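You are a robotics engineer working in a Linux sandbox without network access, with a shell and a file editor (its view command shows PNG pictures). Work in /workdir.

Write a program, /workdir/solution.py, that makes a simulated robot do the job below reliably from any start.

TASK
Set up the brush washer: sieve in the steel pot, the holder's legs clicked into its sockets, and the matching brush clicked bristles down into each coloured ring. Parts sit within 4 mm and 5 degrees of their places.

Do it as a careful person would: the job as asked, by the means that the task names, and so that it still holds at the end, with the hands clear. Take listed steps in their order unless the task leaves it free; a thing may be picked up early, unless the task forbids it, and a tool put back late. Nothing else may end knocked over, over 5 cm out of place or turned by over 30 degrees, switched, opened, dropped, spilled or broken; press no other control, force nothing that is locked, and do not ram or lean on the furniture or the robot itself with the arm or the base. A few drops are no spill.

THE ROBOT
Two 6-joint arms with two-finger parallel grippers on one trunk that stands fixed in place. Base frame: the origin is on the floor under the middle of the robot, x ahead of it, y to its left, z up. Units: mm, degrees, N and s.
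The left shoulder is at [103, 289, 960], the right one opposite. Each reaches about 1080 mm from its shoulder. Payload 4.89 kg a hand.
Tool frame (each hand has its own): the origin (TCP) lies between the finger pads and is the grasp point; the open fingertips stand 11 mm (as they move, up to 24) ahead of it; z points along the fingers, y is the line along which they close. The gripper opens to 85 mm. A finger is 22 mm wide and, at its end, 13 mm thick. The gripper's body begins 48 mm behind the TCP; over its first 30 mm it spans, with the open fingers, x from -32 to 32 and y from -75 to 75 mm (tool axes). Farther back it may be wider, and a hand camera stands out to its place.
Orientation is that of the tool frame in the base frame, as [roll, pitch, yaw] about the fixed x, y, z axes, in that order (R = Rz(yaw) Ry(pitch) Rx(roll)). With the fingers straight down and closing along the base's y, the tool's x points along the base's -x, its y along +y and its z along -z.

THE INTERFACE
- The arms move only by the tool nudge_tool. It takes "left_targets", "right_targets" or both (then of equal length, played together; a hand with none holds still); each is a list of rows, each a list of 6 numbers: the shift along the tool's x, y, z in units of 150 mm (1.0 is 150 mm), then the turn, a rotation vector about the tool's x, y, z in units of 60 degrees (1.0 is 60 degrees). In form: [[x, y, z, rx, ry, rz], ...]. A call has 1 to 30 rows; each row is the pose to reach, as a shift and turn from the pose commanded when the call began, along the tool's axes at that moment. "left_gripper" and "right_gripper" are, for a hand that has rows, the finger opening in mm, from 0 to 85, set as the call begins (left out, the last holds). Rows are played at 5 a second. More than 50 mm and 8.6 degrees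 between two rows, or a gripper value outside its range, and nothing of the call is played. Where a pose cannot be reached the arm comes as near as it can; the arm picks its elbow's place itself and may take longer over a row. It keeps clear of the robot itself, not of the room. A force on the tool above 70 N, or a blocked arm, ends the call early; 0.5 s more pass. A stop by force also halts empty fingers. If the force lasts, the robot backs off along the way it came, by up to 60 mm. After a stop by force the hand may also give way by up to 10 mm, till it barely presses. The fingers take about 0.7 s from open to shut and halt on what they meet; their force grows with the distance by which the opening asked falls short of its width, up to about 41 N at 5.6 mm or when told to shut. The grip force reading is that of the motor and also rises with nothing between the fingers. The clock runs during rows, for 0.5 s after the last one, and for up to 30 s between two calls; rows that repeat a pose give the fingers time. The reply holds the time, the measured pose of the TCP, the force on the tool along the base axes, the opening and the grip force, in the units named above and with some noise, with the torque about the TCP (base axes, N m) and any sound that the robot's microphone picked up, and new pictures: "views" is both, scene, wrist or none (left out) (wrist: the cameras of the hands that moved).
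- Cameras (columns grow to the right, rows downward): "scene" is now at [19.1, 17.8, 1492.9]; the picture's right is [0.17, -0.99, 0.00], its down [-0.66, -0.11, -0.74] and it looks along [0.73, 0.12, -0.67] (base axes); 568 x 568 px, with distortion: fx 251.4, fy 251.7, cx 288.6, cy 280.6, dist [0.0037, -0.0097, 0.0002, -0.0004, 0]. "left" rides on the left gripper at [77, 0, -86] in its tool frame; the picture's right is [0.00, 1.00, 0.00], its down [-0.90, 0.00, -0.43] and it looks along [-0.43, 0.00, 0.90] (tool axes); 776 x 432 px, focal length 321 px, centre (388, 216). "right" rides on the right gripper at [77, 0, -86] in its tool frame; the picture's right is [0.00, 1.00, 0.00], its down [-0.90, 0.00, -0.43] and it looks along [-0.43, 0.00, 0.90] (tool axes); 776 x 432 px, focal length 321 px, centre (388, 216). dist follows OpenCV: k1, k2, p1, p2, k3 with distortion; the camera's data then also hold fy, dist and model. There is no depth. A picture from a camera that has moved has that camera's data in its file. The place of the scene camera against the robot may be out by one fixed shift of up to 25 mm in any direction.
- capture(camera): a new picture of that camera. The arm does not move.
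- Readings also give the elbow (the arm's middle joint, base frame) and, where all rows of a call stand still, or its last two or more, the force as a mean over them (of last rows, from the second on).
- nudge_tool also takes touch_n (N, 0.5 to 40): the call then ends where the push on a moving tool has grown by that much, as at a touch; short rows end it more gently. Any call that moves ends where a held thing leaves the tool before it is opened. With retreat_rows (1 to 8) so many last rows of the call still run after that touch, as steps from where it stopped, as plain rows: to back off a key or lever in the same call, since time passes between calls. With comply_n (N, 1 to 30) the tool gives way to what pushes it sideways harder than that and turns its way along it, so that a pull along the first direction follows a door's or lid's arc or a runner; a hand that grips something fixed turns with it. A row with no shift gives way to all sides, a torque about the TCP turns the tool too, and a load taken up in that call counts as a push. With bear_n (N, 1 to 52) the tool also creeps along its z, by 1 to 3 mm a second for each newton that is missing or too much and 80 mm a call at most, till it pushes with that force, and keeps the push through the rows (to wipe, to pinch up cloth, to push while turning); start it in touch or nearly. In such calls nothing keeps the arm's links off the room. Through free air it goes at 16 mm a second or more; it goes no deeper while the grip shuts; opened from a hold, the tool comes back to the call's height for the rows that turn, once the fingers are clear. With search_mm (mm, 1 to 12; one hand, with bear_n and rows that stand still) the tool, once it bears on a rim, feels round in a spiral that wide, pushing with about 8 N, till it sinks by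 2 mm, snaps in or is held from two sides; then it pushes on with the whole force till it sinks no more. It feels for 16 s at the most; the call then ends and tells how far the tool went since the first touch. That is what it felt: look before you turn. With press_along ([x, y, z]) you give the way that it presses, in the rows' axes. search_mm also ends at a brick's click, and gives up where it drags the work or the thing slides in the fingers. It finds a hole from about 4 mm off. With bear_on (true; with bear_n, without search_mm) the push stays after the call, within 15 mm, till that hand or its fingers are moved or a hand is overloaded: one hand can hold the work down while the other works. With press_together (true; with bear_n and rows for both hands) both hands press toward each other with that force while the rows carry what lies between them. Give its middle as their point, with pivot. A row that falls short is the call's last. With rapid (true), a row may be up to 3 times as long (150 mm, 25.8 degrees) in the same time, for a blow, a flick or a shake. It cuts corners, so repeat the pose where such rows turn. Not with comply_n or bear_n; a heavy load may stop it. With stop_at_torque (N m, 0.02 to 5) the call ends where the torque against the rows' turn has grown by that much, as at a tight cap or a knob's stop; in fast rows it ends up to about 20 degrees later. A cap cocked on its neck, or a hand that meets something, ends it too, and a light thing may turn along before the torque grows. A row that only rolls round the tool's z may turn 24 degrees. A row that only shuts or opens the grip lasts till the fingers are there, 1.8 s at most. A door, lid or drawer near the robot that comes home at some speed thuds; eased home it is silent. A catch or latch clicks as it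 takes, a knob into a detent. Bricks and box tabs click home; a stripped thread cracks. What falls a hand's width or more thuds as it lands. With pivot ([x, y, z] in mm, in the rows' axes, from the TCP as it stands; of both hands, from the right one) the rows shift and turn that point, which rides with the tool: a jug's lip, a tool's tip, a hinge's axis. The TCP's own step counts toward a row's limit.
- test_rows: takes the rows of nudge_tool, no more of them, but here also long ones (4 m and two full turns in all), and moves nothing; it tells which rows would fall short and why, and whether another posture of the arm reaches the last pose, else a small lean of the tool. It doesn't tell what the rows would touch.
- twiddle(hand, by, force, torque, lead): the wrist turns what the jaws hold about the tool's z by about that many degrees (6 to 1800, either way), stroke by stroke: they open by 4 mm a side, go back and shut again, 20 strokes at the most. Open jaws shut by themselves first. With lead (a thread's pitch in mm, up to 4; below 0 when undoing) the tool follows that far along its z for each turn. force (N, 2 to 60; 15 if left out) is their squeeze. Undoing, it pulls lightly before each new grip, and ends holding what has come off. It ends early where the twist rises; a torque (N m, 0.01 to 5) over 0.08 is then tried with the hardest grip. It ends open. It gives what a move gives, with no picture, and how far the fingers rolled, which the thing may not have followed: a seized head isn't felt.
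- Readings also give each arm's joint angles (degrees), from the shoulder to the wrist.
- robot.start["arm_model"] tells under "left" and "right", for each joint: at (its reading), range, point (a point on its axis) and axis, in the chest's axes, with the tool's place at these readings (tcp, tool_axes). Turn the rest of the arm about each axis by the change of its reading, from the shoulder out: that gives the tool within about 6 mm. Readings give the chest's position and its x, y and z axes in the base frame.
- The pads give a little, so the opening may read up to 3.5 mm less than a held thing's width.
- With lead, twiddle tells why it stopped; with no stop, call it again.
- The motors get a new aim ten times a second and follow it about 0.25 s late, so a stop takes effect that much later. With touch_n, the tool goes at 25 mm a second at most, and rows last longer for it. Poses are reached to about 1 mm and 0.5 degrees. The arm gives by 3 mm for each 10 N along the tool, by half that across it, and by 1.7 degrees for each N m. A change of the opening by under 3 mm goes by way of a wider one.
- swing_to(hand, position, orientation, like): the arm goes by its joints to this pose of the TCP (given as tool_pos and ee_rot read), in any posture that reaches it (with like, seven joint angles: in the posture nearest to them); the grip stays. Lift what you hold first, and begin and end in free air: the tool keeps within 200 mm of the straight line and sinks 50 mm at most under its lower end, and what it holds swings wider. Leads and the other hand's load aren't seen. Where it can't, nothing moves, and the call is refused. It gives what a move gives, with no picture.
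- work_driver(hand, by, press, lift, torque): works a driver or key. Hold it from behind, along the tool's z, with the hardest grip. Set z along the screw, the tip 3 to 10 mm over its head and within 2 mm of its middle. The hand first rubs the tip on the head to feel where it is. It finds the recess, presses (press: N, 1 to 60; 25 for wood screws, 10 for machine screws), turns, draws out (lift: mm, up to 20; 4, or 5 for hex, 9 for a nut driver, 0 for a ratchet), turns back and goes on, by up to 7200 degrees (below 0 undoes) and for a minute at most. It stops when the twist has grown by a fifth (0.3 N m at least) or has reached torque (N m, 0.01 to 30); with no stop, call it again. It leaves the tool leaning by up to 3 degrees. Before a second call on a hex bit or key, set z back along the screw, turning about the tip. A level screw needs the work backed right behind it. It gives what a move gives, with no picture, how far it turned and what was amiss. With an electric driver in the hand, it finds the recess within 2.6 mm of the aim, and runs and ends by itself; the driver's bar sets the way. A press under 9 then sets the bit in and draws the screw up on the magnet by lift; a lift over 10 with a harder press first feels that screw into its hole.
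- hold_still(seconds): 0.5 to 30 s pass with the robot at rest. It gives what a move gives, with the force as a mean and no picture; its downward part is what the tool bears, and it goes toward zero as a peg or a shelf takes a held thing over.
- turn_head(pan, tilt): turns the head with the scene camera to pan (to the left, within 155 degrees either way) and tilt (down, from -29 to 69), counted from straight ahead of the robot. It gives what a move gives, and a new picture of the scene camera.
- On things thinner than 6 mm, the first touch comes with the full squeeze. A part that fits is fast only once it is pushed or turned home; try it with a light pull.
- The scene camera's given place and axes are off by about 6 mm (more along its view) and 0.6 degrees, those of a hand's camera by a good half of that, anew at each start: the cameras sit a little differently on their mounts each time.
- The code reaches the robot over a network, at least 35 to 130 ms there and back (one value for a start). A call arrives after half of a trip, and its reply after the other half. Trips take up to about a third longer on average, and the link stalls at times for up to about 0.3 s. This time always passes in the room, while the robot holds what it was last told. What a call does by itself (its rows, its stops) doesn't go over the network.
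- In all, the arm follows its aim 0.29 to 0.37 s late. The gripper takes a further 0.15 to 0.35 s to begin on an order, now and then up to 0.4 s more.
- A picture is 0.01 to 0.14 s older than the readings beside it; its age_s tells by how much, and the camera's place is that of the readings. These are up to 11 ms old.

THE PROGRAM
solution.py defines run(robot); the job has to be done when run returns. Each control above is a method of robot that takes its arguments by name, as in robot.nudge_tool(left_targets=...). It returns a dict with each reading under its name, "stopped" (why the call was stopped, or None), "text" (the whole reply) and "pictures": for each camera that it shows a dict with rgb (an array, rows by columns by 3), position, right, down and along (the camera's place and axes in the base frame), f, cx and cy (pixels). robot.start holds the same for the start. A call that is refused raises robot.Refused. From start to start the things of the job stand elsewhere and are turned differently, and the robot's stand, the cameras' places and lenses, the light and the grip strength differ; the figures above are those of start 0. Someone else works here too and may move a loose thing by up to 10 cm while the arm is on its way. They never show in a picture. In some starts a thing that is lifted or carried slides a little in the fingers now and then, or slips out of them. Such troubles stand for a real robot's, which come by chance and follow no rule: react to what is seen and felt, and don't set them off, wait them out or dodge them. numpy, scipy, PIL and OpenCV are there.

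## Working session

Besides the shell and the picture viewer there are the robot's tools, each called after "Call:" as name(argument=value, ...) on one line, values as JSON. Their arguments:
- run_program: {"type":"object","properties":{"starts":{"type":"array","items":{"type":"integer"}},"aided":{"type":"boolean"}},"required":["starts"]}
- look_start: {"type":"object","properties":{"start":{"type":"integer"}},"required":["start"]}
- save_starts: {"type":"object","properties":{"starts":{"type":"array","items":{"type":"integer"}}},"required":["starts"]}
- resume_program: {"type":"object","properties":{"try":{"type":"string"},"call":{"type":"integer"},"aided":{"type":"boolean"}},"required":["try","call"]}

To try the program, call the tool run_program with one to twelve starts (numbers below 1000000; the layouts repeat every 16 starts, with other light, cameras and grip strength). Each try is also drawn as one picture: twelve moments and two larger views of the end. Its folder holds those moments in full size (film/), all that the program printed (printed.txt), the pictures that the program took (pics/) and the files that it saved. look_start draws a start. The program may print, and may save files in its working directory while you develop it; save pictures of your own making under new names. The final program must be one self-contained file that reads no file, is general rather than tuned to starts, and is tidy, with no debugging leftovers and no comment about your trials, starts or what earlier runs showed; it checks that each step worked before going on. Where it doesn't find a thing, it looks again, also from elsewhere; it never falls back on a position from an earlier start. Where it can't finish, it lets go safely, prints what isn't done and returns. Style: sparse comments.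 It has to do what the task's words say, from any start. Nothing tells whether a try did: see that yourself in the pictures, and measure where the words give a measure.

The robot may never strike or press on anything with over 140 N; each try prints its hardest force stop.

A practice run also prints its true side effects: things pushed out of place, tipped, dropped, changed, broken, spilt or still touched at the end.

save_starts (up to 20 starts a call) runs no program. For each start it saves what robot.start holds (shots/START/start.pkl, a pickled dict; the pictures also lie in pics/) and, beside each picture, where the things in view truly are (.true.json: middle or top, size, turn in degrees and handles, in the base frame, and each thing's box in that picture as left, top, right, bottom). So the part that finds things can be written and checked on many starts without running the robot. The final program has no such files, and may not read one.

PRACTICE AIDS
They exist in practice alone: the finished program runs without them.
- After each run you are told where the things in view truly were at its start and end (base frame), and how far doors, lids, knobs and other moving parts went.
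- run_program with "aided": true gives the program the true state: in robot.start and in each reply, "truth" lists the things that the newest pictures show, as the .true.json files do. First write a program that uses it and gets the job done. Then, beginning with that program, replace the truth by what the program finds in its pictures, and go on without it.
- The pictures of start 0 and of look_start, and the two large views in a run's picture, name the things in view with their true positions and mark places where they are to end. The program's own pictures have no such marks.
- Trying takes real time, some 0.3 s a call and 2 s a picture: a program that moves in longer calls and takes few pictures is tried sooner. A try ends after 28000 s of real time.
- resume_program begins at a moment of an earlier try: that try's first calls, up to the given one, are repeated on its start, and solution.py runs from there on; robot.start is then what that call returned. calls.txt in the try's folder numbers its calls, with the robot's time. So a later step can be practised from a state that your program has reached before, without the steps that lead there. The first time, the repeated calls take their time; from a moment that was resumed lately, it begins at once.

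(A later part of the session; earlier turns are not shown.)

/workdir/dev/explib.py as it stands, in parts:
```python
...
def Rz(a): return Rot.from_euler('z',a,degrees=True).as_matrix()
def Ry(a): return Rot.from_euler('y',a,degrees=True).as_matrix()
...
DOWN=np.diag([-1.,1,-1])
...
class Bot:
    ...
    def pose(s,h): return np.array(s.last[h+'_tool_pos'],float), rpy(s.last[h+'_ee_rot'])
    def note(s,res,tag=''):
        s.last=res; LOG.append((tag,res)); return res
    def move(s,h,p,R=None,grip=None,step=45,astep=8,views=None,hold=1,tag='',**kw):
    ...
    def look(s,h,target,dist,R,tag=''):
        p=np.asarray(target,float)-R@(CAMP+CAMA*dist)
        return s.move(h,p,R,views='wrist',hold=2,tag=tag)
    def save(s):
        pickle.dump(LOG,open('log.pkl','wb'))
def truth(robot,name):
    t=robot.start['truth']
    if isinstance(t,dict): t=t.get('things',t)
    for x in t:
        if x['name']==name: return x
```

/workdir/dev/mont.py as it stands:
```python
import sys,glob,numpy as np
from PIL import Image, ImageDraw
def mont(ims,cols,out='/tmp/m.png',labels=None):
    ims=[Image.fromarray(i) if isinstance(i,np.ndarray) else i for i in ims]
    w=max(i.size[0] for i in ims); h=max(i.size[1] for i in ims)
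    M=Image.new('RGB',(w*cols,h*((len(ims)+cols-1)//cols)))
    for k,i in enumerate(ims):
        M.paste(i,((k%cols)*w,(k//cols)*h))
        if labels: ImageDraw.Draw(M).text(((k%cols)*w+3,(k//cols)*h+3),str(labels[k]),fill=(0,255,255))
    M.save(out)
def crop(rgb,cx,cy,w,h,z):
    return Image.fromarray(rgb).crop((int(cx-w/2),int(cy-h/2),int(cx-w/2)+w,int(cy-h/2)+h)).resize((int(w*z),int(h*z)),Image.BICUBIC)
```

```bash
cd /workdir/dev; cat > e2.py <<'EOF'
def extra(res):
    return [l for l in res['text'].split('\n') if not any(l.startswith(k) for k in ('left','right','chest','head','time_s'))], [k for k in res if not any(k.startswith(x) for x in ('left','right','chest','head','time_s','text','pictures','stopped','truth'))]
def tr(res,name):
    for x in res.get('truth',[]):
        if x['name']==name: return x
def fine(b,h,p,R,tag='',**kw):
    b.move(h,p,R,hold=3,tag=tag)
    return b.move(h,p,R,hold=3,tag=tag+'+',**kw)
def push(b,h,total,stepmm,tag,lim=45):
    for i in range(int(total/stepmm)):
        p,R=b.pose(h); d=R.T@[0,0,-stepmm]
        res=b.note(b.r.nudge_tool(**{h+'_targets':[[*map(float,d/150),0,0,0]]*3}),tag)
        print(tag,i,res[h+'_tool_pos'],res[h+'_ee_rot'],res[h+'_contact_force'],res[h+'_ft_torque'],res[h+'_grip_width'],res['stopped'],extra(res))
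        if res[h+'_contact_force'][2]>lim: break
def run(robot):
    b=Bot(robot)
    tH,tS,tP=[truth(robot,n) for n in ('brush holder','round sieve','steel pot')]
    H=np.array(tH['centre'])-Rz(tH['yaw'])@[0,8,0]; S=np.array(tS['centre']); P=np.array(tP['centre'])-Rz(tP['yaw'])@[0,7,0]
    b.move('right',[500,-300,1100],DOWN)
    b.move('left',[*S[:2],960],DOWN,grip=40,hold=0)
    for i in range(4):
        r=b.note(robot.hold_still(seconds=.5)); print(r['time_s'],np.round(b.pose('left')[0]-[*S[:2],960],2),r['left_ee_rot'])
    b.move('left',[*S[:2],950],DOWN,views='wrist',hold=3,tag='s_above')
    b.move('left',[*S[:2],888],DOWN,step=20,views='wrist',hold=3,tag='s_at')
    b.move('left',[*S[:2],888],DOWN,grip=0,hold=6,views='wrist',tag='s_grip')
    b.move('left',[*S[:2],980],DOWN,step=20,hold=3,views='wrist',tag='s_up')
    fine(b,'left',[*P[:2],980],DOWN,views='wrist',tag='s_over')
    b.move('left',[*P[:2],900],DOWN,step=10,touch_n=4,tag='s_in')
    r=b.move('left',[*P[:2],880],DOWN,step=1,touch_n=3,tag='s_touch',views='wrist'); print(extra(r),tr(r,'round sieve'))
    b.move('left',b.pose('left')[0],grip=40,hold=4,tag='s_open')
    r=b.move('left',[*P[:2],980],DOWN,step=20,hold=3,views='wrist',tag='s_done'); print(tr(r,'round sieve'),tr(r,'steel pot'))
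    dy=(tP['yaw']-tH['yaw']+60)%120-60
    R0=Rz(-dy)@DOWN
    fine(b,'left',[*H[:2],960],R0,views='wrist',tag='h_above')
    b.move('left',[*H[:2],896],R0,step=20,views='wrist',hold=3,tag='h_at')
    b.move('left',[*H[:2],896],R0,grip=0,hold=6,views='wrist',tag='h_grip')
    b.move('left',[*H[:2],1000],R0,step=20,hold=3,views='wrist',tag='h_up')
    r=fine(b,'left',[*P[:2],985],DOWN,views='wrist',tag='h_over'); print(tr(r,'brush holder'))
    r=b.move('left',[*P[:2],940],DOWN,step=2,touch_n=4,tag='h_touch',views='wrist'); print(extra(r),tr(r,'brush holder'))
    push(b,'left',24,1.5,'h_push')
    b.move('left',b.pose('left')[0],grip=40,hold=4,tag='h_open')
    r=b.move('left',[*P[:2],1010],DOWN,step=20,hold=3,views='wrist',tag='h_done'); print(tr(r,'brush holder'),tr(r,'steel pot'))
    yaw=tP['yaw']+((tH['yaw']+dy-tP['yaw']+180)%360-180)
    rings={c:np.r_[P[:2],0]+Rz(yaw+a)@[27,0,0] for c,a in (('red',30),('yellow',150),('green',270))}
    ztop=tr(r,'brush holder')['foot_top_z'][1]-21
    az=np.degrees(np.arctan2(P[1]+420,P[0]-60))
    b.look('left',[*P[:2],ztop+30],230,Rz(-50)@Ry(-25)@DOWN,tag='watch')
    for c in sorted(rings,key=lambda c:-rings[c]@(Rz(az)@[1,0,0])):
        Y=truth(robot,c+' bristle brush'); a=Y['yaw']-90; d=Rz(a)@[1,0,0]; al=25
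        R=Rz(a+180)@Ry(al)@DOWN; g=np.array(Y['centre'])-57*d; p=g-R@[0,0,12]
        b.move('right',p+[0,0,120],R,grip=32)
        fine(b,'right',p+[0,0,70],R,views='wrist',tag='b_above')
        b.move('right',p,R,step=15,hold=3,views='wrist',tag='b_at')
        b.move('right',p,R,grip=0,hold=6,views='wrist',tag='b_grip')
        r=b.move('right',p+[0,0,100],R,step=20,hold=3,views='wrist',tag='b_up'); print(tr(r,Y['name']))
        R2=Rz(az)@Ry(al-90)@DOWN
        q=np.r_[rings[c][:2],ztop+168.5]-R2@[0,0,12]
        b.move('right',q-Rz(az)@[160,0,0]+[0,0,20],R2)
        r=fine(b,'right',q+[0,0,8],R2,views='wrist',tag='b_over'); print(tr(r,Y['name']))
        b.note(robot.capture(camera='left'),'b_watch'); b.last=r
        r=b.move('right',q-[0,0,70],R2,step=4,touch_n=3,tag='b_touch'); print(extra(r))
        r=b.move('right',q-[0,0,110],R2,step=1.5,touch_n=3,tag='b_touch',views='wrist'); print(extra(r),tr(r,Y['name']))
        push(b,'right',15,1.5,'b_push',30)
        b.move('right',b.pose('right')[0],grip=32,hold=4,tag='b_open')
        r=b.move('right',b.pose('right')[0]-R2@[0,0,100],hold=3,step=20,views='wrist',tag='b_done'); print(tr(r,Y['name']))
        b.note(robot.capture(camera='left'),'b_watch'); b.last=r
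    b.save()
EOF
cat explib.py e2.py > ../solution.py
```

```text
(no output)
```

Call:
run_program(starts=[13], aided=true)

```text
start 13: the program ran to its end; ended at 246 s after 124 calls; force stops 0; side effects: none; picture: runs/004_start13/film.png
truly, at the start (base frame, mm): steel pot middle [771.0, 160.0, 840.0], turned 2.0 degrees; round sieve middle [743.0, 328.0, 845.0], turned -77.0 degrees; brush holder middle [757.0, 535.0, 844.0], turned 5.0 degrees; red bristle brush middle [745.0, -33.0, 818.0], turned 178.0 degrees; yellow bristle brush middle [805.0, -34.0, 818.0], turned 178.0 degrees; green bristle brush middle [685.0, -31.0, 818.0], turned 178.0 degrees; brush rest middle [745.0, -19.0, 809.0], turned -91.0 degrees; art brush middle [910.0, -50.0, 805.0], turned 93.0 degrees
truly, at the end (base frame, mm): steel pot middle [771.0, 161.0, 840.0], turned 1.0 degrees; round sieve middle [770.0, 154.0, 849.0], turned -78.0 degrees; brush holder middle [771.0, 163.0, 900.0], turned 1.0 degrees; red bristle brush middle [760.0, 137.0, 928.0], turned 102.0 degrees; yellow bristle brush middle [747.0, 167.0, 946.0], turned 25.0 degrees; green bristle brush middle [772.0, 126.0, 946.0], turned 30.0 degrees; brush rest middle [746.0, -19.0, 809.0], turned -92.0 degrees; paint brush middle [925.0, 230.0, 808.0], turned 92.0 degrees; art brush middle [910.0, -50.0, 805.0], turned 93.0 degrees; mixing cup middle [985.0, 40.0, 838.0], turned 90.0 degrees; gesso tub lid middle [980.0, 420.0, 884.0], turned 0.0 degrees; gesso tub middle [980.0, 420.0, 843.0], turned 0.0 degrees; steel parts dish middle [1050.0, 220.0, 821.0], turned 90.0 degrees; glue tub lid middle [990.0, -180.0, 869.0], turned 0.0 degrees; glue tub middle [990.0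, -180.0, 835.0], turned 0.0 degrees
truly, parts that move: orange clamp lever turns from 2 (shut) to 48 (open) degrees: 1.5 at the start, 1.5 to 1.5 on the way, 1.5 at the end
 None q [25.5, 37.9, 0.0, 79.1, 181.4, 78.1, -5.9]
{'name': 'green bristle brush', 'centre': [772.0, 127.0, 1042.0], 'size': [13.0, 13.0, 223.0], 'yaw': 30.0, 'tilt': 1, 'foot_top_z': [931.0, 1154.0]}
b_touch right t 225.6 err [-0.6 -1.1  0.1] 0.56 F [-1.0, 0.4, 0.1] w 11.9 42.3 stop None q [25.3, 43.3, 0.0, 82.5, 189.7, 77.7, -5.5]
([], [])
b_touch right t 228.2 err [-0.8  0.3 30. ] 0.43 F [0.1, 0.0, 0.0] w 11.9 42.3 stop stopped in row 10 (right hand): the force on the tool changed by as much as was asked; the commanded pose now lies on the row's line, as far along as the tool got q [25.3, 44.3, 0.0, 82.7, 191.4, 77.3, -5.9]
(["stopped in row 10 (right hand): the force on the tool changed by as much as was asked; the commanded pose now lies on the row's line, as far along as the tool got"], []) {'name': 'green bristle brush', 'centre': [771.0, 127.0, 954.0], 'size': [13.0, 13.0, 223.0], 'yaw': 30.0, 'tilt': 0, 'foot_top_z': [842.0, 1065.0]}
b_push 0 [762.8, 119.7, 1016.1] [-180.0, 65.1, -140.7] [0.3, -1.0, 2.0] [-0.09, -0.06, 0.0] 11.9 None ([], [])
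b_push 1 [762.8, 119.7, 1013.7] [179.9, 65.0, -140.8] [0.1, -0.1, -0.4] [-0.05, 0.03, 0.03] 11.9 None ([], [])
b_push 2 [762.9, 119.4, 1012.9] [179.8, 65.0, -140.9] [1.0, -0.3, 0.0] [0.02, -0.01, -0.02] 11.9 None ([], [])
b_push 3 [762.8, 119.4, 1010.6] [179.8, 65.1, -140.9] [1.5, 0.7, 0.2] [-0.02, -0.04, 0.03] 11.9 None ([], [])
b_push 4 [762.9, 119.5, 1009.8] [179.8, 65.1, -140.9] [-0.4, -1.0, 1.0] [0.02, -0.02, 0.01] 11.9 None ([], [])
b_push 5 [763.0, 119.2, 1008.9] [-179.9, 65.2, -140.7] [1.8, -0.2, 3.4] [-0.04, -0.05, -0.01] 11.9 None (['heard: snap'], ['heard'])
b_push 6 [763.0, 119.1, 1008.9] [-179.9, 65.3, -140.7] [1.7, -0.2, 3.9] [0.03, -0.13, -0.02] 11.9 None ([], [])
b_push 7 [762.8, 119.0, 1008.8] [-179.9, 65.4, -140.6] [1.0, 0.1, 8.5] [-0.02, -0.06, 0.01] 11.9 None ([], [])
b_push 8 [762.8, 118.9, 1008.8] [-179.7, 65.6, -140.4] [2.0, -0.2, 8.1] [-0.01, -0.09, 0.04] 11.9 None ([], [])
b_push 9 [762.7, 118.8, 1008.7] [-179.8, 65.8, -140.4] [1.5, 0.5, 12.4] [0.03, -0.11, 0.05] 11.9 None ([], [])
b_open right t 243.7 err [0.1 0.1 0.1] 0.0 F [0.9, -0.5, 0.0] w 32.0 0.0 stop None q [25.2, 45.2, 0.0, 83.1, 193.4, 77.1, -6.0]
b_done right t 246.2 err [ 1.6 -0.2 -6. ] 1.11 F [-1.1, 0.8, -0.3] w 32.0 0.1 stop None q [23.1, 32.2, 0.0, 99.8, 196.0, 75.6, -6.5]
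{'name': 'green bristle brush', 'centre': [772.0, 126.0, 946.0], 'size': [13.0, 13.0, 223.0], 'yaw': 30.0, 'tilt': 0, 'foot_top_z': [835.0, 1058.0]}
```

```bash
cd /workdir; sed -e 's/ q \[.*//' -e "s/'size': \[[^]]*\], //g" -e 's/stopped in row \([0-9]*\) ([a-z]* hand): the force on the tool changed[^"]*/TOUCH \1/' -e 's/None (\[\], \[\])//' runs/004_start13/printed.txt | head -118 | cut -c1-220
```

```text
 right t 2.1 err [-0.7 -1.5  0.4] 0.14 F [0.8, -0.1, -0.6] w 85.3 0.0 stop None
 left t 4.2 err [-1.   1.   1.7] 0.4 F [0.2, 0.5, -0.1] w 40.0 0.0 stop None
5.3 [-1.3  1.   1.9] [180.0, -0.2, -180.0]
6.4 [-1.3  1.   1.9] [180.0, -0.2, -180.0]
7.5 [-1.3  1.   1.9] [180.0, -0.2, -180.0]
8.5 [-1.3  1.   1.9] [180.0, -0.2, -180.0]
s_above left t 10.0 err [0.1 0.1 0.5] 0.32 F [0.1, -0.2, 0.3] w 40.0 0.0 stop None
s_at left t 12.2 err [ 1.4 -0.7 -2. ] 0.3 F [0.5, 0.6, 0.0] w 40.0 0.0 stop None
s_grip left t 14.3 err [-0.4 -1.  -1.2] 0.22 F [0.2, -0.7, 0.5] w 15.9 41.8 stop None
s_up left t 16.6 err [-0.2  0.2  1.9] 0.3 F [-0.2, -0.3, -0.8] w 15.9 41.9 stop None
s_over left t 18.7 err [1.1 0.4 1.6] 0.22 F [-0.6, 0.9, -0.7] w 15.9 41.4 stop None
s_over+ left t 20.2 err [-0.2  0.4 -0.6] 0.3 F [0.3, 0.8, -0.8] w 15.9 41.9 stop None
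s_in left t 24.5 err [ 0.2 -0.3 -2.4] 0.1 F [0.0, 0.5, -0.7] w 15.9 42.0 stop None
s_touch left t 27.2 err [-1.4  0.3 10.8] 0.1 F [0.1, 0.2, 0.0] w 15.9 41.8 stop TOUCH 11
(["TOUCH 11"], []) {'name': 'round sieve', 'centre': [770.0, 153.0, 849.0], 'yaw': -77.0, 'tilt': 0, 'foot_top_z': [804.0, 894.0]}
s_open left t 29.3 err [0. 0. 0.] 0.0 F [-0.7, 0.1, 0.4] w 40.5 0.0 stop None
s_done left t 31.6 err [ 2.2 -0.2 -0.4] 0.5 F [0.3, 0.2, 0.7] w 40.5 0.0 stop None
{'name': 'round sieve', 'centre': [770.0, 153.0, 849.0], 'yaw': -77.0, 'tilt': 0, 'foot_top_z': [804.0, 894.0]} {'name': 'steel pot', 'centre': [771.0, 160.0, 840.0], 'yaw': 2.0, 'tilt': 0, 'foot_top_z': [800.0, 880.0]}
h_above left t 34.7 err [-2.  -0.  -0.5] 0.47 F [0.6, 1.3, 0.3] w 40.5 0.1 stop None
h_above+ left t 36.2 err [ 0.3 -0.  -0.6] 0.44 F [-0.5, 0.1, 0.1] w 40.5 0.1 stop None
h_at left t 38.3 err [ 1.7 -0.7  0.8] 0.22 F [-0.1, -1.1, -0.4] w 40.5 0.1 stop None
h_grip left t 40.4 err [-0.5 -0.   0.1] 0.22 F [0.9, 0.7, 0.0] w 14.1 41.6 stop None
h_up left t 43.0 err [-2.   1.  -0.4] 0.51 F [0.6, 1.0, -1.2] w 14.1 41.9 stop None
h_over left t 46.1 err [ 0.9 -0.1 -1.8] 0.37 F [-0.1, 1.0, -1.8] w 14.1 41.4 stop None
h_over+ left t 47.6 err [ 0.7  0.1 -0.6] 0.35 F [0.4, -0.8, -1.8] w 14.1 41.0 stop None
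{'name': 'brush holder', 'centre': [772.0, 162.0, 933.0], 'yaw': 2.0, 'tilt': 0, 'foot_top_z': [888.0, 978.0]}
h_touch left t 52.1 err [-0.  -0.1 12.1] 0.14 F [-0.3, 0.6, 0.5] w 14.1 41.7 stop TOUCH 20
(["TOUCH 20"], []) {'name': 'brush holder', 'centre': [771.0, 162.0, 901.0], 'yaw': 2.0, 'tilt': 0, 'foot_top_z': [856.0, 945.0]}
h_push 0 [771.2, 152.9, 952.2] [180.0, 0.1, 179.9] [0.5, 0.1, -0.6] [0.0, 0.0, -0.01] 14.1 
h_push 1 [771.1, 152.8, 952.1] [180.0, 0.2, 179.9] [-0.1, 1.1, 3.3] [0.0, 0.05, -0.01] 14.1 
h_push 2 [771.1, 152.8, 952.0] [180.0, 0.2, 179.9] [-1.1, 0.4, 8.0] [0.02, 0.05, -0.01] 14.1 
h_push 3 [771.5, 152.8, 951.9] [180.0, 0.1, 179.9] [-2.9, 0.5, 9.8] [0.01, 0.12, 0.03] 14.1 
h_push 4 [771.4, 152.7, 951.9] [180.0, 0.2, 179.9] [-3.0, 0.4, 13.0] [0.05, 0.14, 0.04] 14.1 
h_push 5 [771.5, 152.7, 951.8] [180.0, 0.2, 179.9] [-3.0, 1.4, 15.2] [0.03, 0.17, -0.01] 14.1 
h_push 6 [770.9, 152.9, 951.0] [180.0, 0.4, 179.9] [-4.9, 0.9, 17.4] [0.02, 0.07, -0.02] 14.1 None (['heard: snap'], ['heard'])
h_push 7 [771.0, 152.9, 951.0] [180.0, 0.3, 179.9] [-5.3, 1.6, 18.5] [0.03, 0.12, 0.03] 14.1 
h_push 8 [771.0, 152.9, 951.0] [180.0, 0.4, 179.9] [-3.2, 1.0, 22.8] [0.04, 0.13, 0.02] 14.1 
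h_push 9 [771.1, 152.9, 951.0] [180.0, 0.5, 179.9] [-4.3, 0.9, 24.7] [0.02, 0.16, -0.01] 14.1 
h_push 10 [771.1, 152.9, 951.0] [-180.0, 0.6, 179.9] [-4.6, 1.9, 27.8] [0.04, 0.13, 0.0] 14.1 
h_push 11 [771.1, 152.9, 950.9] [-180.0, 0.7, 179.8] [-5.5, 1.7, 30.6] [0.0, 0.12, -0.03] 14.1 
h_push 12 [771.1, 152.8, 949.9] [-179.9, 0.8, 179.8] [-4.2, 0.0, 30.2] [-0.01, 0.09, -0.02] 14.1 
h_push 13 [771.4, 152.8, 948.0] [-179.9, 0.8, 179.8] [-2.7, -1.2, 29.7] [0.03, 0.02, 0.0] 14.1 
h_push 14 [771.5, 152.8, 947.5] [-179.8, 0.8, 179.8] [-4.6, -1.0, 31.0] [0.02, 0.05, -0.04] 14.1 
h_push 15 [771.7, 152.9, 946.6] [-179.9, 0.7, 179.8] [-3.4, -1.0, 31.4] [0.05, 0.11, -0.05] 14.1 
h_open left t 75.8 err [0.  0.  0.1] 0.0 F [-1.1, 0.0, -0.7] w 39.5 0.0 stop None
h_done left t 77.9 err [ -0.1  -0.9 -17.4] 0.73 F [0.0, 0.2, -0.3] w 39.5 0.1 stop None
{'name': 'brush holder', 'centre': [772.0, 162.0, 900.0], 'yaw': 2.0, 'tilt': 0, 'foot_top_z': [855.0, 944.0]} {'name': 'steel pot', 'centre': [772.0, 160.0, 840.0], 'yaw': 2.0, 'tilt': 0, 'foot_top_z': [800.0, 880.0]}
watch left t 80.6 err [ 0.8  0.8 -0.8] 0.3 F [0.0, 0.6, 0.3] w 39.5 0.1 stop None
 right t 83.9 err [ 0.3 -1.  -0.5] 0.2 F [-0.3, 0.6, -1.1] w 32.4 0.0 stop None
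b_above right t 85.6 err [-0.8 -0.7  1.4] 0.32 F [-0.4, 0.2, 0.3] w 32.4 0.0 stop None
b_above+ right t 87.1 err [-0.   0.7 -0.3] 0.48 F [-0.1, -0.7, 0.2] w 32.4 0.1 stop None
b_at right t 89.4 err [-0.1  1.5 -0.7] 0.32 F [-0.3, 0.5, -0.1] w 32.4 0.0 stop None
b_grip right t 91.5 err [ 0.5 -0.5  0.4] 0.22 F [-0.5, 0.8, 0.3] w 12.0 41.9 stop None
b_up right t 93.9 err [ 1.  -0.2  0.3] 0.2 F [-0.1, 0.5, -0.5] w 12.0 41.7 stop None
{'name': 'red bristle brush', 'centre': [746.0, -33.0, 918.0], 'yaw': 179.0, 'tilt': 90, 'foot_top_z': [911.0, 926.0]}
 right t 98.6 err [-0.2 -0.  -1.6] 0.19 F [0.3, -0.1, -0.4] w 12.0 41.4 stop None
b_over right t 100.7 err [ 0.8 -1.1  1.1] 0.27 F [-0.2, 0.7, -0.1] w 12.0 42.2 stop None
b_over+ right t 102.2 err [0.4 0.6 0.2] 0.47 F [0.3, 0.5, 0.2] w 12.0 41.9 stop None
{'name': 'red bristle brush', 'centre': [785.0, 161.0, 1043.0], 'yaw': 28.0, 'tilt': 14, 'foot_top_z': [934.0, 1153.0]}
b_touch right t 104.1 err [-0.3  0.8 63.4] 0.21 F [0.1, 0.6, 0.0] w 12.0 41.9 stop TOUCH 6
(["TOUCH 6"], [])
 right t 108.4 err [-1.1  0.6 -0.3] 0.18 F [0.2, 0.0, 0.2] w 12.0 41.3 stop None
 right t 112.7 err [ 0.2 -0.7  1.4] 0.3 F [-0.9, -1.0, 1.1] w 12.0 41.9 stop None
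 right t 117.0 err [-0.2  0.8 -0.6] 0.48 F [0.3, -0.8, 1.4] w 11.6 42.0 stop None
b_touch right t 121.5 err [ 0.3 -0.5  1. ] 0.28 F [-0.3, -0.2, 0.8] w 11.9 41.7 stop TOUCH 19
(["TOUCH 19"], []) {'name': 'red bristle brush', 'centre': [764.0, 142.0, 947.0], 'yaw': 13.0, 'tilt': 58, 'foot_top_z': [882.0, 1012.0]}
b_push 0 [785.7, 159.8, 987.4] [179.6, 65.0, -141.3] [-0.3, -1.0, 1.8] [-0.01, 0.09, 0.0] 11.9 
b_push 1 [785.4, 159.7, 986.1] [179.6, 65.0, -141.3] [-0.4, -0.2, 4.0] [-0.05, 0.07, -0.01] 11.9 
b_push 2 [785.8, 159.6, 984.8] [179.5, 65.0, -141.3] [-1.0, 0.0, 2.9] [-0.06, 0.12, 0.01] 11.9 
b_push 3 [785.7, 159.6, 982.5] [179.6, 65.0, -141.3] [0.3, 0.4, 3.0] [-0.07, 0.06, 0.02] 11.9 
b_push 4 [786.2, 159.6, 980.7] [179.5, 65.0, -141.3] [-0.4, 0.1, 2.2] [-0.02, 0.08, -0.02] 11.9 
b_push 5 [785.9, 160.0, 980.3] [179.6, 65.0, -141.3] [0.4, -0.5, 3.4] [-0.03, 0.06, -0.02] 11.9 
b_push 6 [785.4, 159.7, 978.7] [179.6, 65.0, -141.3] [0.2, 0.6, 3.8] [-0.06, 0.05, 0.01] 11.9 
b_push 7 [785.5, 159.7, 976.6] [179.6, 65.0, -141.3] [-0.6, -1.1, 3.0] [-0.03, 0.06, 0.04] 11.9 
b_push 8 [785.7, 159.9, 975.2] [179.5, 65.0, -141.3] [-0.9, -0.4, 3.2] [-0.02, 0.07, -0.03] 11.9 
b_push 9 [785.5, 159.7, 974.6] [179.6, 65.0, -141.3] [-0.7, 0.2, 5.1] [-0.08, 0.08, -0.02] 11.9 
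b_open right t 137.0 err [-0.2 -0.1  0.1] 0.0 F [0.7, -0.2, -0.7] w 32.5 0.1 stop None
b_done right t 139.5 err [ 0.9  0.9 -2.5] 0.0 F [0.5, 0.1, 0.7] w 32.5 0.1 stop None
{'name': 'red bristle brush', 'centre': [767.0, 132.0, 928.0], 'yaw': 128.0, 'tilt': 90, 'foot_top_z': [920.0, 937.0]}
 right t 144.3 err [-1.2  0.2  0.4] 0.21 F [-0.2, 0.8, -0.4] w 32.5 0.1 stop None
b_above right t 146.0 err [ 0.8 -2.6 -1.7] 0.35 F [0.3, 0.4, 0.2] w 32.5 0.1 stop None
b_above+ right t 147.5 err [-0.   0.4  0.2] 0.18 F [-0.8, -0.1, 0.4] w 32.5 0.0 stop None
b_at right t 149.8 err [-0.4  0.2  1.4] 0.18 F [-1.2, -0.1, 0.0] w 32.5 0.0 stop None
b_grip right t 151.9 err [-0.2  0.5  1.2] 0.39 F [-0.2, -0.1, 1.9] w 12.1 41.8 stop None
b_up right t 154.2 err [ 1.6  1.3 -1.2] 0.28 F [0.0, -0.8, -0.4] w 12.1 42.2 stop None
{'name': 'yellow bristle brush', 'centre': [806.0, -33.0, 916.0], 'yaw': 177.0, 'tilt': 90, 'foot_top_z': [907.0, 924.0]}
 right t 159.0 err [-0.5 -0.3  0.1] 0.52 F [-0.3, -0.1, -0.8] w 12.1 41.8 stop None
b_over right t 161.1 err [-1.7 -1.2 -0.5] 0.16 F [-0.4, 0.5, -0.9] w 12.1 41.3 stop None
b_over+ right t 162.6 err [ 0.3  0.2 -0.2] 0.16 F [0.7, 1.1, -0.6] w 12.1 42.0 stop None
{'name': 'yellow bristle brush', 'centre': [748.0, 167.0, 1043.0], 'yaw': 27.0, 'tilt': 0, 'foot_top_z': [931.0, 1154.0]}
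b_touch right t 164.6 err [-0.2  0.6 59.1] 0.17 F [-0.5, -0.4, 0.3] w 12.1 42.4 stop TOUCH 7
(["TOUCH 7"], [])
 right t 168.7 err [ 0.1 -0.2  2.3] 0.35 F [0.9, -1.5, 2.6] w 12.1 41.7 stop None
 right t 173.2 err [ 2.4 -2.   6.9] 0.89 F [4.2, -8.1, 13.2] w 12.1 42.2 stop None
 right t 177.7 err [-2.2  2.4 -6.3] 1.11 F [-0.3, -2.4, 3.1] w 12.1 41.8 stop None
b_touch right t 178.9 err [-1.2  0.9 21.5] 0.66 F [0.6, -0.6, 1.0] w 12.1 41.7 stop TOUCH 3
(["TOUCH 3"], []) {'name': 'yellow bristle brush', 'centre': [747.0, 167.0, 946.0], 'yaw': 26.0, 'tilt': 0, 'foot_top_z': [835.0, 1058.0]}
b_push 0 [738.1, 160.3, 1008.2] [-178.5, 65.2, -139.8] [-1.6, -2.3, 3.8] [-0.04, 0.06, -0.07] 12.1 
b_push 1 [737.5, 160.3, 1008.1] [-178.3, 65.4, -139.7] [0.0, -2.6, 6.0] [-0.04, -0.03, -0.06] 12.1 
b_push 2 [737.8, 159.7, 1008.0] [-178.7, 65.5, -140.0] [-1.0, -3.1, 7.9] [0.08, 0.02, -0.06] 12.1 
b_push 3 [737.7, 159.7, 1007.9] [-178.6, 65.7, -139.9] [-1.8, -2.7, 10.9] [0.06, 0.0, 0.0] 12.1 
b_push 4 [737.7, 159.6, 1007.8] [-178.5, 65.8, -139.8] [-0.7, -2.7, 12.2] [0.06, -0.03, -0.03] 12.1 
b_push 5 [737.6, 159.4, 1007.7] [-178.4, 66.1, -139.7] [-0.4, -4.1, 15.4] [0.09, -0.06, -0.04] 12.1 
b_push 6 [737.4, 159.8, 1007.7] [-178.1, 66.1, -139.5] [-0.9, -4.1, 17.9] [0.03, -0.1, -0.02] 12.1 
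b_push 7 [737.5, 159.3, 1007.6] [-178.1, 66.4, -139.5] [0.7, -3.8, 21.5] [0.14, -0.15, -0.04] 12.1 
b_push 8 [737.3, 159.2, 1007.5] [-177.9, 66.5, -139.3] [0.8, -5.1, 23.0] [0.08, -0.19, -0.02] 12.1 
b_push 9 [736.8, 159.0, 1007.4] [-177.8, 66.9, -139.1] [2.5, -2.0, 25.7] [0.2, -0.32, -0.02] 12.1 
b_open right t 195.1 err [ 0.6 -0.3  0. ] 0.14 F [0.2, 0.2, -0.1] w 32.3 0.0 stop None
b_done right t 197.6 err [  2.9   2.  -11.6] 1.72 F [-0.3, -0.7, 0.0] w 32.3 0.1 stop None
{'name': 'yellow bristle brush', 'centre': [747.0, 166.0, 946.0], 'yaw': 25.0, 'tilt': 0, 'foot_top_z': [835.0, 1058.0]}
 right t 202.4 err [-0.7 -0.3  1. ] 0.35 F [-0.3, -0.2, 0.5] w 32.3 0.1 stop None
b_above right t 204.1 err [-0.7  1.1 -0.5] 0.32 F [-0.7, -0.6, -0.2] w 32.3 0.0 stop None
b_above+ right t 205.6 err [ 0.4  0.4 -0.4] 0.34 F [0.3, -0.2, -0.6] w 32.3 0.0 stop None
b_at right t 207.9 err [-0.8 -1.  -0.5] 0.48 F [0.3, -0.2, 0.1] w 32.3 0.1 stop None
b_grip right t 210.0 err [-0.1  0.1  0.4] 0.32 F [0.8, 0.9, 0.4] w 11.9 42.4 stop None
b_up right t 212.3 err [ 0.8 -0.7  0.5] 0.32 F [0.0, -0.1, -0.4] w 11.9 41.7 stop None
{'name': 'green bristle brush', 'centre': [686.0, -31.0, 918.0], 'yaw': 177.0, 'tilt': 90, 'foot_top_z': [911.0, 926.0]}
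 right t 217.0 err [ 0.6  0.7 -1.3] 0.14 F [-0.6, 0.6, -0.3] w 11.9 41.5 stop None
```

```bash
cd /workdir/dev; python3 -c "
import pickle
from mont import *
L=pickle.load(open('../runs/004_start13/log.pkl','rb'))
I=[(t,list(r['pictures'].values())[0]['rgb']) for t,r in L if r.get('pictures')]
print([t for t,i in I])
S=[x for x in I if x[0] in ('s_above','s_up','s_over+','s_done','h_above+','h_at','h_up','h_over+','h_done')]
mont([crop(i,388,216,600,432,1) for t,i in S],3,'/tmp/m.png',[t for t,i in S])
S=[x for x in I if x[0].startswith('b_')][:9]
mont([crop(i,388,216,600,432,1) for t,i in S],3,'/tmp/m2.png',[t for t,i in S])
"
```

```text
['s_above', 's_at', 's_grip', 's_up', 's_over+', 's_touch', 's_done', 'h_above+', 'h_at', 'h_grip', 'h_up', 'h_over+', 'h_touch', 'h_done', 'watch', 'b_above+', 'b_at', 'b_grip', 'b_up', 'b_over+', 'b_watch', 'b_touch', 'b_done', 'b_watch', 'b_above+', 'b_at', 'b_grip', 'b_up', 'b_over+', 'b_watch', 'b_touch', 'b_done', 'b_watch', 'b_above+', 'b_at', 'b_grip', 'b_up', 'b_over+', 'b_watch', 'b_touch', 'b_done', 'b_watch']
```

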